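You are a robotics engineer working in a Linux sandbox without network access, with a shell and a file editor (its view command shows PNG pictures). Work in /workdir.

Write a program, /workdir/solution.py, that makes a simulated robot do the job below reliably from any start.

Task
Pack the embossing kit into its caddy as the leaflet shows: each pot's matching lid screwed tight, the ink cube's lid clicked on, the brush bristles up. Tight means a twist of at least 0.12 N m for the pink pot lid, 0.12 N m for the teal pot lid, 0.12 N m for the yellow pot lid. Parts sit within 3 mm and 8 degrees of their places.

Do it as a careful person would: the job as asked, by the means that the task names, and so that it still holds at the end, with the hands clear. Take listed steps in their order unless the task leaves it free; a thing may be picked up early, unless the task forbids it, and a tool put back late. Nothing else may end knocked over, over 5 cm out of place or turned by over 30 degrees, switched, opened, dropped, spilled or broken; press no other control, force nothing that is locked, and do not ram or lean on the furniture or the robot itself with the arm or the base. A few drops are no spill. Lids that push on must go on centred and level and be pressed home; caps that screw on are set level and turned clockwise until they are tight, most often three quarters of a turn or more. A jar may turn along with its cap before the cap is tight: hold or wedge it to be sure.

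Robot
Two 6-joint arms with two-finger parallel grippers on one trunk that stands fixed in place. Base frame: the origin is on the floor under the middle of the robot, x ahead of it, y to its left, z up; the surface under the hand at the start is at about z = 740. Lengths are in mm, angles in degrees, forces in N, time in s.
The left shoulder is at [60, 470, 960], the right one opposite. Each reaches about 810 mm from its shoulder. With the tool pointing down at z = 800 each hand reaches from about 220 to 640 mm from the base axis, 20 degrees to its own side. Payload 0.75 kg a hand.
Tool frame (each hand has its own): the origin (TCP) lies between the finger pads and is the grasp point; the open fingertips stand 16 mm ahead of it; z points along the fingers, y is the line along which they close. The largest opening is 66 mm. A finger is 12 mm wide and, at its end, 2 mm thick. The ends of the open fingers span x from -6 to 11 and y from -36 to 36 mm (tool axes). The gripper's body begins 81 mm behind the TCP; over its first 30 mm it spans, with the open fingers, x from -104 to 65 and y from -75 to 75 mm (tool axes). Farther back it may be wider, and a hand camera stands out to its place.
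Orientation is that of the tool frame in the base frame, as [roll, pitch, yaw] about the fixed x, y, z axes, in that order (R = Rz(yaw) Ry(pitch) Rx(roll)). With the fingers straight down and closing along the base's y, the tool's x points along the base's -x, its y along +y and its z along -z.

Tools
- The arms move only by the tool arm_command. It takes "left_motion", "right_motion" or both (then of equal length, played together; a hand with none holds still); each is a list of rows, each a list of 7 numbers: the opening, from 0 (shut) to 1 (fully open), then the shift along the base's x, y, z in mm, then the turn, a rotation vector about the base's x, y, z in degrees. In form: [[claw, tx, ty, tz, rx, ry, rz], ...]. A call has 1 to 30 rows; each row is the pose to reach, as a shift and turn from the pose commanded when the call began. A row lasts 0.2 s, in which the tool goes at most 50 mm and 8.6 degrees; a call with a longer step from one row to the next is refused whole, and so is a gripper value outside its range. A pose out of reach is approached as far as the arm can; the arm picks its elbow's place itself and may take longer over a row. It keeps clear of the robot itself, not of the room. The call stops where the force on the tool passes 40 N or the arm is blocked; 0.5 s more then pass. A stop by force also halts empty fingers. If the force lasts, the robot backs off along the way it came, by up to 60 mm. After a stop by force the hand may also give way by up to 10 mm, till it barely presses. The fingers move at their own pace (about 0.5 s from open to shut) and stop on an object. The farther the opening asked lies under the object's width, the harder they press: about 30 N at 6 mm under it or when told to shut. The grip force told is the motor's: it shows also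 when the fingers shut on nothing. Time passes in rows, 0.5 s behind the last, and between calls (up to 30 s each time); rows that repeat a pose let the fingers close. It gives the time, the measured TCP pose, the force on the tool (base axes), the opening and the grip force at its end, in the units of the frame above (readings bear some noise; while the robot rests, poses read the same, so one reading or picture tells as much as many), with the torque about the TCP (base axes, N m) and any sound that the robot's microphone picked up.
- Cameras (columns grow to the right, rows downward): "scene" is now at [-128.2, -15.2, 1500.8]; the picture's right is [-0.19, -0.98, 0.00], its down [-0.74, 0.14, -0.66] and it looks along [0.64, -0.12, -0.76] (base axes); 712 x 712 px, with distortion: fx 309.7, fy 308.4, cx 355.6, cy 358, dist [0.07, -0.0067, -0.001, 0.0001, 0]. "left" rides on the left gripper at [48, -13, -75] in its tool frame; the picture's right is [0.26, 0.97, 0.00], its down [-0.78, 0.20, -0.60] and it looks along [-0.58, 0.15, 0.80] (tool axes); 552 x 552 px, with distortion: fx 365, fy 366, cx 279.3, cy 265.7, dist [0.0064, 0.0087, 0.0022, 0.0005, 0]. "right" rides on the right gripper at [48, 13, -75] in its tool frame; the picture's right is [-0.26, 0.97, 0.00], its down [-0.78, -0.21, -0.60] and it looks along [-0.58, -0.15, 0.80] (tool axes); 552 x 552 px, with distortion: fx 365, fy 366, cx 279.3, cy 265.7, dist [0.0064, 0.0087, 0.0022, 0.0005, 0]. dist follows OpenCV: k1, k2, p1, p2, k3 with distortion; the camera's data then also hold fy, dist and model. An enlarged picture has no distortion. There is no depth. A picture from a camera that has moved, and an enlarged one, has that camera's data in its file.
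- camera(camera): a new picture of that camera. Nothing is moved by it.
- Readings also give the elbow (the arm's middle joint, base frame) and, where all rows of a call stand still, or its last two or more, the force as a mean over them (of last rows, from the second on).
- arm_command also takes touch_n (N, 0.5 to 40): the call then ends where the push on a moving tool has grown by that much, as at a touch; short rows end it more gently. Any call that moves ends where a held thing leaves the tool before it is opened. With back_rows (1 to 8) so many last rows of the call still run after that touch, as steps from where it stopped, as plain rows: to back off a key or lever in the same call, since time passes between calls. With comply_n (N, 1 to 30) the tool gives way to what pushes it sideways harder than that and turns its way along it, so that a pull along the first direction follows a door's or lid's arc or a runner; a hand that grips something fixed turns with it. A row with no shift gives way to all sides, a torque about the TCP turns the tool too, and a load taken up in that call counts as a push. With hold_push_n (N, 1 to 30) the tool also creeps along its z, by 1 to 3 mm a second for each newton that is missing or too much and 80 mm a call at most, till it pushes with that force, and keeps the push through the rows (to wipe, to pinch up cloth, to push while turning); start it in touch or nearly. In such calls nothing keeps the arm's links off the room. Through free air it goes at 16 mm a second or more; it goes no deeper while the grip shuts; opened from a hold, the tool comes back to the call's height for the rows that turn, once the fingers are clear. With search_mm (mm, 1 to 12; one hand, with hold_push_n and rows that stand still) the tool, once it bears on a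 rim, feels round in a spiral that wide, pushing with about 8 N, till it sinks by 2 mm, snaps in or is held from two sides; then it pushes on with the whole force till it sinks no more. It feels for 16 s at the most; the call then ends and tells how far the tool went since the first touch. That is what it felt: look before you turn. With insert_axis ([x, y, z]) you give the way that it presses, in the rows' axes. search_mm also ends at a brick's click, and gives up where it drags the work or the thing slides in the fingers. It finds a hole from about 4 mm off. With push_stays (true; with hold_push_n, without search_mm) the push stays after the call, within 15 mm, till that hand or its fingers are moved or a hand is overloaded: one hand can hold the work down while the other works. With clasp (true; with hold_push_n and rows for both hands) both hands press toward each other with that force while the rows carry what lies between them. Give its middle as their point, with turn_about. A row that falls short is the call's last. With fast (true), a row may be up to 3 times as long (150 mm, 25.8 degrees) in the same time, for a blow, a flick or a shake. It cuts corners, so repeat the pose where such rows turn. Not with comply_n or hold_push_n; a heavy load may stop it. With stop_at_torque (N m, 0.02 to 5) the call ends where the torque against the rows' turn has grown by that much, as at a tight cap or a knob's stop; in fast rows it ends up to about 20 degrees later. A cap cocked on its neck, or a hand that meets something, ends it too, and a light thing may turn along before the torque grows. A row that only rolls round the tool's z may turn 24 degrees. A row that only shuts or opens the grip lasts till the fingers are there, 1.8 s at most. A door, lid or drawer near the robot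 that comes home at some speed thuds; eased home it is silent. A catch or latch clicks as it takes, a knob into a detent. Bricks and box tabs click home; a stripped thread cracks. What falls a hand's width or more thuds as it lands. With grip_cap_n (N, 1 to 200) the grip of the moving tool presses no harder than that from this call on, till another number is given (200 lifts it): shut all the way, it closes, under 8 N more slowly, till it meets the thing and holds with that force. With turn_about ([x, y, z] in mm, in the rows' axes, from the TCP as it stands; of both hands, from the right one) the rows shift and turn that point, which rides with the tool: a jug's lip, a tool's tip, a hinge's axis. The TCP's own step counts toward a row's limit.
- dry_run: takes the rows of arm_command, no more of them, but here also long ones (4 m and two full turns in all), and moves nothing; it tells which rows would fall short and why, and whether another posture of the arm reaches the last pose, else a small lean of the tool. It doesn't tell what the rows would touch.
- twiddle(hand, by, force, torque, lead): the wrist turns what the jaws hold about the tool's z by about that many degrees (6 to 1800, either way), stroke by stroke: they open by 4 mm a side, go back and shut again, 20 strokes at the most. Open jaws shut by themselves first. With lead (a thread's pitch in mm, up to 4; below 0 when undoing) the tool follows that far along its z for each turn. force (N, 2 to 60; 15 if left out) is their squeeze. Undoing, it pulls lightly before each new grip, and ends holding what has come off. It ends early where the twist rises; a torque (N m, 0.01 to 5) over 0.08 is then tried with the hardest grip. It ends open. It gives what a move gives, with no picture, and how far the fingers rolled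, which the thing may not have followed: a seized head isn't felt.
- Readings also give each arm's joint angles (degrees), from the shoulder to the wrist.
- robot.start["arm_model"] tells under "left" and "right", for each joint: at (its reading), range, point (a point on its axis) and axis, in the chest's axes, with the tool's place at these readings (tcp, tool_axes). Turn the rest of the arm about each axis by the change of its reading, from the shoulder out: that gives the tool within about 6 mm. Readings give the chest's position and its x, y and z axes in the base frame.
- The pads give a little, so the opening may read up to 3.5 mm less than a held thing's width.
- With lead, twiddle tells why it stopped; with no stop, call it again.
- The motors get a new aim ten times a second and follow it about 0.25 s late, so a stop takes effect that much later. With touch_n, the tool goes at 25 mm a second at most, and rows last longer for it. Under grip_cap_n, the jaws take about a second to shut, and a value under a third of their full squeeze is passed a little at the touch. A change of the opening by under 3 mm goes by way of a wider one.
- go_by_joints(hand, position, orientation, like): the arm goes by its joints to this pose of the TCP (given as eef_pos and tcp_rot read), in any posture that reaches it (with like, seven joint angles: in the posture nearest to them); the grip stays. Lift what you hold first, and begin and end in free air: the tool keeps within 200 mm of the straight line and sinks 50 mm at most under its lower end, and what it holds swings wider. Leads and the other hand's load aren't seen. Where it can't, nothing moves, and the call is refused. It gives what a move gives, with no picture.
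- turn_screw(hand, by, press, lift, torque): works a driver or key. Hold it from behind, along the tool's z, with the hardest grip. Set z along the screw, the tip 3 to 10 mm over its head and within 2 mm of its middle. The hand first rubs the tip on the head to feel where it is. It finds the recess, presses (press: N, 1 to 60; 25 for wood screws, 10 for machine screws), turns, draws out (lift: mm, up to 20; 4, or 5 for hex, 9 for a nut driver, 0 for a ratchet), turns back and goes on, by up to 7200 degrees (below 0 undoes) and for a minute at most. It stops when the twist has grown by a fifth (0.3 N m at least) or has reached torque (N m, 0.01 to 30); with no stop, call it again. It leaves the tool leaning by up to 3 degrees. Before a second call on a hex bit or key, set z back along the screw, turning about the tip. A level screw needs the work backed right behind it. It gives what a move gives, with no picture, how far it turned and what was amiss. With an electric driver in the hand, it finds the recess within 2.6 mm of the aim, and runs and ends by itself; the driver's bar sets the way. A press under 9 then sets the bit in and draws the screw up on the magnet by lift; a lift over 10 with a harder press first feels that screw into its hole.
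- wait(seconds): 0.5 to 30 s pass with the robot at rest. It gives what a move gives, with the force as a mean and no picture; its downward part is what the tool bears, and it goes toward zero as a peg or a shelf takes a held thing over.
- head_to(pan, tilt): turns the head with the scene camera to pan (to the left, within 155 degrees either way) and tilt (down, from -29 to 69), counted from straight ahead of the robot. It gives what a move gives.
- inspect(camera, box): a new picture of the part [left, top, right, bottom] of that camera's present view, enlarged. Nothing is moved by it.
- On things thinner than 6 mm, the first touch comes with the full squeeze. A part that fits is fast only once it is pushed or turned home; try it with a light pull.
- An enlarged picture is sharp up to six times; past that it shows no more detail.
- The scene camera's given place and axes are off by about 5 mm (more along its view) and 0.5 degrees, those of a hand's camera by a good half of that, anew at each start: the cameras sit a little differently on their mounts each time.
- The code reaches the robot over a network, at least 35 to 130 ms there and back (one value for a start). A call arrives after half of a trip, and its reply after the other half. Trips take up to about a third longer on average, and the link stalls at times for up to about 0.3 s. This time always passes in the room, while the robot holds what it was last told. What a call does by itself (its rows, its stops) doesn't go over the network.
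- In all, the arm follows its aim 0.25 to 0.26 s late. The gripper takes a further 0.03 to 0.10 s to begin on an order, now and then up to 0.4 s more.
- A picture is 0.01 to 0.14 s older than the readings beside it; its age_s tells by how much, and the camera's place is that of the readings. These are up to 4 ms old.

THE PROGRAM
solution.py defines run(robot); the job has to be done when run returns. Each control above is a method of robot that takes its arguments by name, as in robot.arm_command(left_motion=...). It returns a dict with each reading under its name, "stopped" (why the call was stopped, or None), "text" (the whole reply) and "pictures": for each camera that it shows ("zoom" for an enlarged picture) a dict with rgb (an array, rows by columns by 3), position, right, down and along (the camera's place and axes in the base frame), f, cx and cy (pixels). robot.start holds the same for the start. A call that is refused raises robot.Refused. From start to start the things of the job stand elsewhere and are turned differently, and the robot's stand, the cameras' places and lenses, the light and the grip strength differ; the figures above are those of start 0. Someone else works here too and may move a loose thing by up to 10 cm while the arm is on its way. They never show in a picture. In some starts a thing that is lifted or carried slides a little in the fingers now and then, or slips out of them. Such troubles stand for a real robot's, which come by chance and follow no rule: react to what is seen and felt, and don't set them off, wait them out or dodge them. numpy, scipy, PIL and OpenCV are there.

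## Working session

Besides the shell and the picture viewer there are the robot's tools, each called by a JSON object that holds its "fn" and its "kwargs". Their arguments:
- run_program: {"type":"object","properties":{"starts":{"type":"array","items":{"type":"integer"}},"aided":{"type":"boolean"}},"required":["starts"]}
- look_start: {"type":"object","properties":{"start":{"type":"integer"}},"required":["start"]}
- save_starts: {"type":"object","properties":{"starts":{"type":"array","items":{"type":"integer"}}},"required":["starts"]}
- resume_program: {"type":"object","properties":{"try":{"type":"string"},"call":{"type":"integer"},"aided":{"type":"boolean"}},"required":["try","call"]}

Start 0 reads:
clock: 0.0
left_eef_pos: [349.4, 55.8, 964.5]
left_tcp_rot: [179.4, -0.5, 179.9]
left_ft_force: [1.0, -0.6, 0.2]
left_moment: [0.02, 0.02, 0.02]
left_finger_gap: 66.1
left_gripper_force: 0.1
left_joint angles: [55.1, 31.8, 0.0, 61.8, 0.1, 87.2, 54.9]
left_elbow: [182.1, 300.6, 1183.8]
right_eef_pos: [387.1, -349.4, 1045.5]
right_tcp_rot: [-179.8, -0.4, -179.9]
right_ft_force: [0.1, 0.3, 0.7]
right_moment: [0.02, 0.0, -0.02]
right_finger_gap: 66.3
right_gripper_force: 0.0
right_joint angles: [20.3, -1.7, 0.0, 94.8, 0.0, 87.4, 20.2]
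right_elbow: [107.9, -452.3, 1262.7]
chest position: [0.1, -0.0, 960.0]
chest axes: [[1.0, 0.0, 0.0], [0.0, 1.0, 0.0], [0.0, 0.0, 1.0]]
head pan, tilt: [-10.9, 49.0]
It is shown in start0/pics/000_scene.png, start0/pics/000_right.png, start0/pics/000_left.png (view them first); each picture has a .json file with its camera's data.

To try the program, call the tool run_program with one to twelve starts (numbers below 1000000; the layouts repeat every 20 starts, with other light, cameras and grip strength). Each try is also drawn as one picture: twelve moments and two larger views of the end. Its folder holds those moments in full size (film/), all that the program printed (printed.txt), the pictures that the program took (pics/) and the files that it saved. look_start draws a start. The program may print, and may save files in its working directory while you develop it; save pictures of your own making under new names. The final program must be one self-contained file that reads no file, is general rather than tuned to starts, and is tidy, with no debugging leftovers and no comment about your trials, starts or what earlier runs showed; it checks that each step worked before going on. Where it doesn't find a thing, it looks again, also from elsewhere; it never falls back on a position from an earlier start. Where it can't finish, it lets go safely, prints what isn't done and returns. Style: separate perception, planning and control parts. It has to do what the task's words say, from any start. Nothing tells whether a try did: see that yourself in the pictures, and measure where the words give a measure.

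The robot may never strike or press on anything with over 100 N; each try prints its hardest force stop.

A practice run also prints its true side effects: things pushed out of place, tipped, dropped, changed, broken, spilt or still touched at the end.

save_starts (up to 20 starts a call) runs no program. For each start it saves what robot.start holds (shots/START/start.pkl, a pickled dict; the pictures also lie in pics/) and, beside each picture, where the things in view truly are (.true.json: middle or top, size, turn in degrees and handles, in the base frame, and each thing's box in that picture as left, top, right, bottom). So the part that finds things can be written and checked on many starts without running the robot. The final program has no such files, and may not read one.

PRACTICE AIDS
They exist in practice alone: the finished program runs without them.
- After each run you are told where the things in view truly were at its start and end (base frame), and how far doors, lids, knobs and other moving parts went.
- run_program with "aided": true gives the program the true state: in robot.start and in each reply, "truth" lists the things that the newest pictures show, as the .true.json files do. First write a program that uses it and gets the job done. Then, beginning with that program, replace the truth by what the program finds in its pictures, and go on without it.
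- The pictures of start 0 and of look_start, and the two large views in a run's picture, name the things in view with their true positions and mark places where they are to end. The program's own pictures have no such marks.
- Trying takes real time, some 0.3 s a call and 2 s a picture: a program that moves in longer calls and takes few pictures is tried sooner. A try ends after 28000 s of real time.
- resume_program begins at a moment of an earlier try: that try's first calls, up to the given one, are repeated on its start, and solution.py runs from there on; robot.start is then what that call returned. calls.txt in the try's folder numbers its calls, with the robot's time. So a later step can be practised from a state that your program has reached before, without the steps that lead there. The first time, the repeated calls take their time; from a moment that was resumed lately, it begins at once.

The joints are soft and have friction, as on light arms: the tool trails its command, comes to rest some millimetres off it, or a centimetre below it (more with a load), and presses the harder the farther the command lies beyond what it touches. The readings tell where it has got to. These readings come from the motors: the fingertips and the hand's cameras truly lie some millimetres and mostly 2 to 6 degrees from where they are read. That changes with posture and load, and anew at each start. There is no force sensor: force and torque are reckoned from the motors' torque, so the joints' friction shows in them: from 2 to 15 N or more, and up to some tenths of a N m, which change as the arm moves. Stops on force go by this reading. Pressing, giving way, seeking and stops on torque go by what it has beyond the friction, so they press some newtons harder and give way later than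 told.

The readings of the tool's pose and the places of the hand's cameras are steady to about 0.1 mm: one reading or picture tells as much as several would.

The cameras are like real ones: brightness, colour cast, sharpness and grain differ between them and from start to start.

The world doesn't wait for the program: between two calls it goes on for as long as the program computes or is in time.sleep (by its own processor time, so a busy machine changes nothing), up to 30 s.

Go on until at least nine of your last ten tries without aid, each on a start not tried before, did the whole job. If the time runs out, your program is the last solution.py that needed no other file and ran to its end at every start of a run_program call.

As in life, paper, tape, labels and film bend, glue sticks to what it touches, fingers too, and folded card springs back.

```bash
cd /workdir; ls -laR . | head -50; cat start0/pics/*.json; nproc; free -g; python3 -c "import cv2, numpy, scipy; print(cv2.__version__, numpy.__version__, scipy.__version__)"
```

```text
.:
total 16
drwxr-xr-x  4 agent agent 4096 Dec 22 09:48 .
drwxr-xr-x 22 root  root  4096 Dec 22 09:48 ..
drwxr-xr-x  2 agent agent 4096 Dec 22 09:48 pics
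drwxr-xr-x  3 agent agent 4096 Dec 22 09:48 start0

./pics:
total 8
drwxr-xr-x 2 agent agent 4096 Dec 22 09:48 .
drwxr-xr-x 4 agent agent 4096 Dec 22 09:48 ..

./start0:
total 12
drwxr-xr-x 3 agent agent 4096 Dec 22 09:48 .
drwxr-xr-x 4 agent agent 4096 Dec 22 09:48 ..
drwxr-xr-x 2 agent agent 4096 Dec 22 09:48 pics

./start0/pics:
total 1292
drwxr-xr-x 2 agent agent   4096 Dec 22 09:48 .
drwxr-xr-x 3 agent agent   4096 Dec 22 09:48 ..
-rw-r--r-- 1 agent agent    269 Jan  1  1970 000_left.json
-rw-r--r-- 1 agent agent 354784 Jan  1  1970 000_left.png
-rw-r--r-- 1 agent agent    276 Jan  1  1970 000_right.json
-rw-r--r-- 1 agent agent 369274 Jan  1  1970 000_right.png
-rw-r--r-- 1 agent agent    274 Jan  1  1970 000_scene.json
-rw-r--r-- 1 agent agent 571005 Jan  1  1970 000_scene.png
{"position": [302.5, 42.2, 1038.9], "right": [-0.252, 0.9676, 0.0136], "down": [0.7815, 0.1952, 0.5926], "along": [0.5708, 0.16, -0.8053], "f": 365.0, "cx": 279.3, "cy": 265.7, "fy": 366.0, "dist": [0.0064, 0.0087, 0.0022, 0.0005, 0], "model": "radial", "age_s": 0.123}{"position": [339.3, -336.4, 1121.4], "right": [0.2567, 0.9665, -0.0039], "down": [0.7799, -0.2048, 0.5915], "along": [0.5709, -0.1549, -0.8062], "f": 365.0, "cx": 279.3, "cy": 265.7, "fy": 366.0, "dist": [0.0064, 0.0087, 0.0022, 0.0005, 0], "model": "radial", "age_s": 0.112}{"position": [-128.2, -15.2, 1500.8], "right": [-0.1898, -0.9818, 0.0], "down": [-0.7415, 0.1433, -0.6555], "along": [0.6436, -0.1244, -0.7552], "f": 309.7, "cx": 355.6, "cy": 358.0, "fy": 308.4, "dist": [0.07, -0.0067, -0.001, 0.0001, 0], "model": "radial", "age_s": 0.107}2
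               total        used        free      shared  buff/cache   available
Mem:               3           0           3           0           0           3
Swap:              0           0           0
4.12.0 2.3.5 1.16.1
```

View /workdir/start0/pics/000_scene.png

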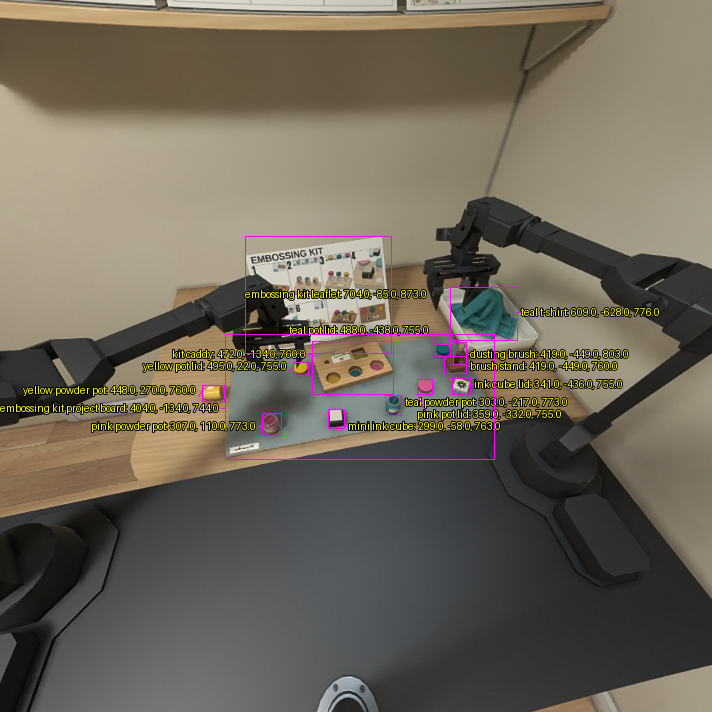

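View /workdir/start0/pics/000_right.png

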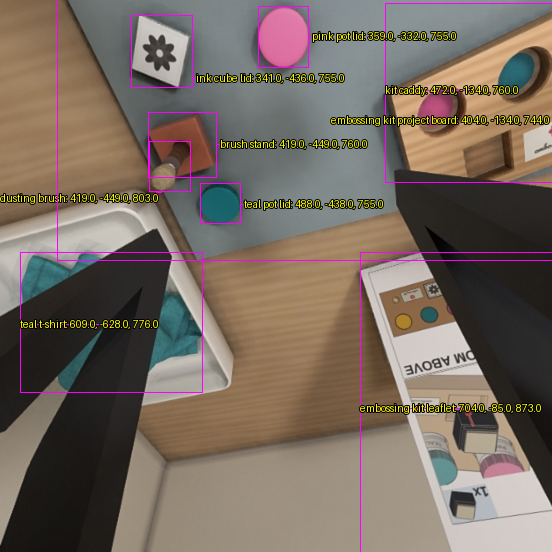

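View /workdir/start0/pics/000_left.png

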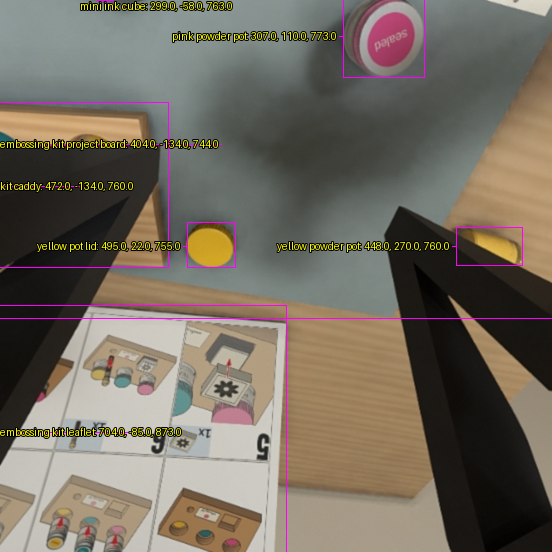

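{"fn": "save_starts", "kwargs": {"starts": [0,1,2,3,4,5,6,7,8,9,10,11,12,13,14,15,16,17,18,19]}}

```text
shots/0: start.pkl, pics/000_scene.true.json, pics/000_right.true.json, pics/000_left.true.json
shots/1: start.pkl, pics/000_scene.true.json, pics/000_right.true.json, pics/000_left.true.json
shots/2: start.pkl, pics/000_scene.true.json, pics/000_right.true.json, pics/000_left.true.json
shots/3: start.pkl, pics/000_scene.true.json, pics/000_right.true.json, pics/000_left.true.json
shots/4: start.pkl, pics/000_scene.true.json, pics/000_right.true.json, pics/000_left.true.json
shots/5: start.pkl, pics/000_scene.true.json, pics/000_right.true.json, pics/000_left.true.json
shots/6: start.pkl, pics/000_scene.true.json, pics/000_right.true.json, pics/000_left.true.json
shots/7: start.pkl, pics/000_scene.true.json, pics/000_right.true.json, pics/000_left.true.json
shots/8: start.pkl, pics/000_scene.true.json, pics/000_right.true.json, pics/000_left.true.json
shots/9: start.pkl, pics/000_scene.true.json, pics/000_right.true.json, pics/000_left.true.json
shots/10: start.pkl, pics/000_scene.true.json, pics/000_right.true.json, pics/000_left.true.json
shots/11: start.pkl, pics/000_scene.true.json, pics/000_right.true.json, pics/000_left.true.json
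shots/12: start.pkl, pics/000_scene.true.json, pics/000_right.true.json, pics/000_left.true.json
shots/13: start.pkl, pics/000_scene.true.json, pics/000_right.true.json, pics/000_left.true.json
shots/14: start.pkl, pics/000_scene.true.json, pics/000_right.true.json, pics/000_left.true.json
shots/15: start.pkl, pics/000_scene.true.json, pics/000_right.true.json, pics/000_left.true.json
shots/16: start.pkl, pics/000_scene.true.json, pics/000_right.true.json, pics/000_left.true.json
shots/17: start.pkl, pics/000_scene.true.json, pics/000_right.true.json, pics/000_left.true.json
shots/18: start.pkl, pics/000_scene.true.json, pics/000_right.true.json, pics/000_left.true.json
shots/19: start.pkl, pics/000_scene.true.json, pics/000_right.true.json, pics/000_left.true.json
```

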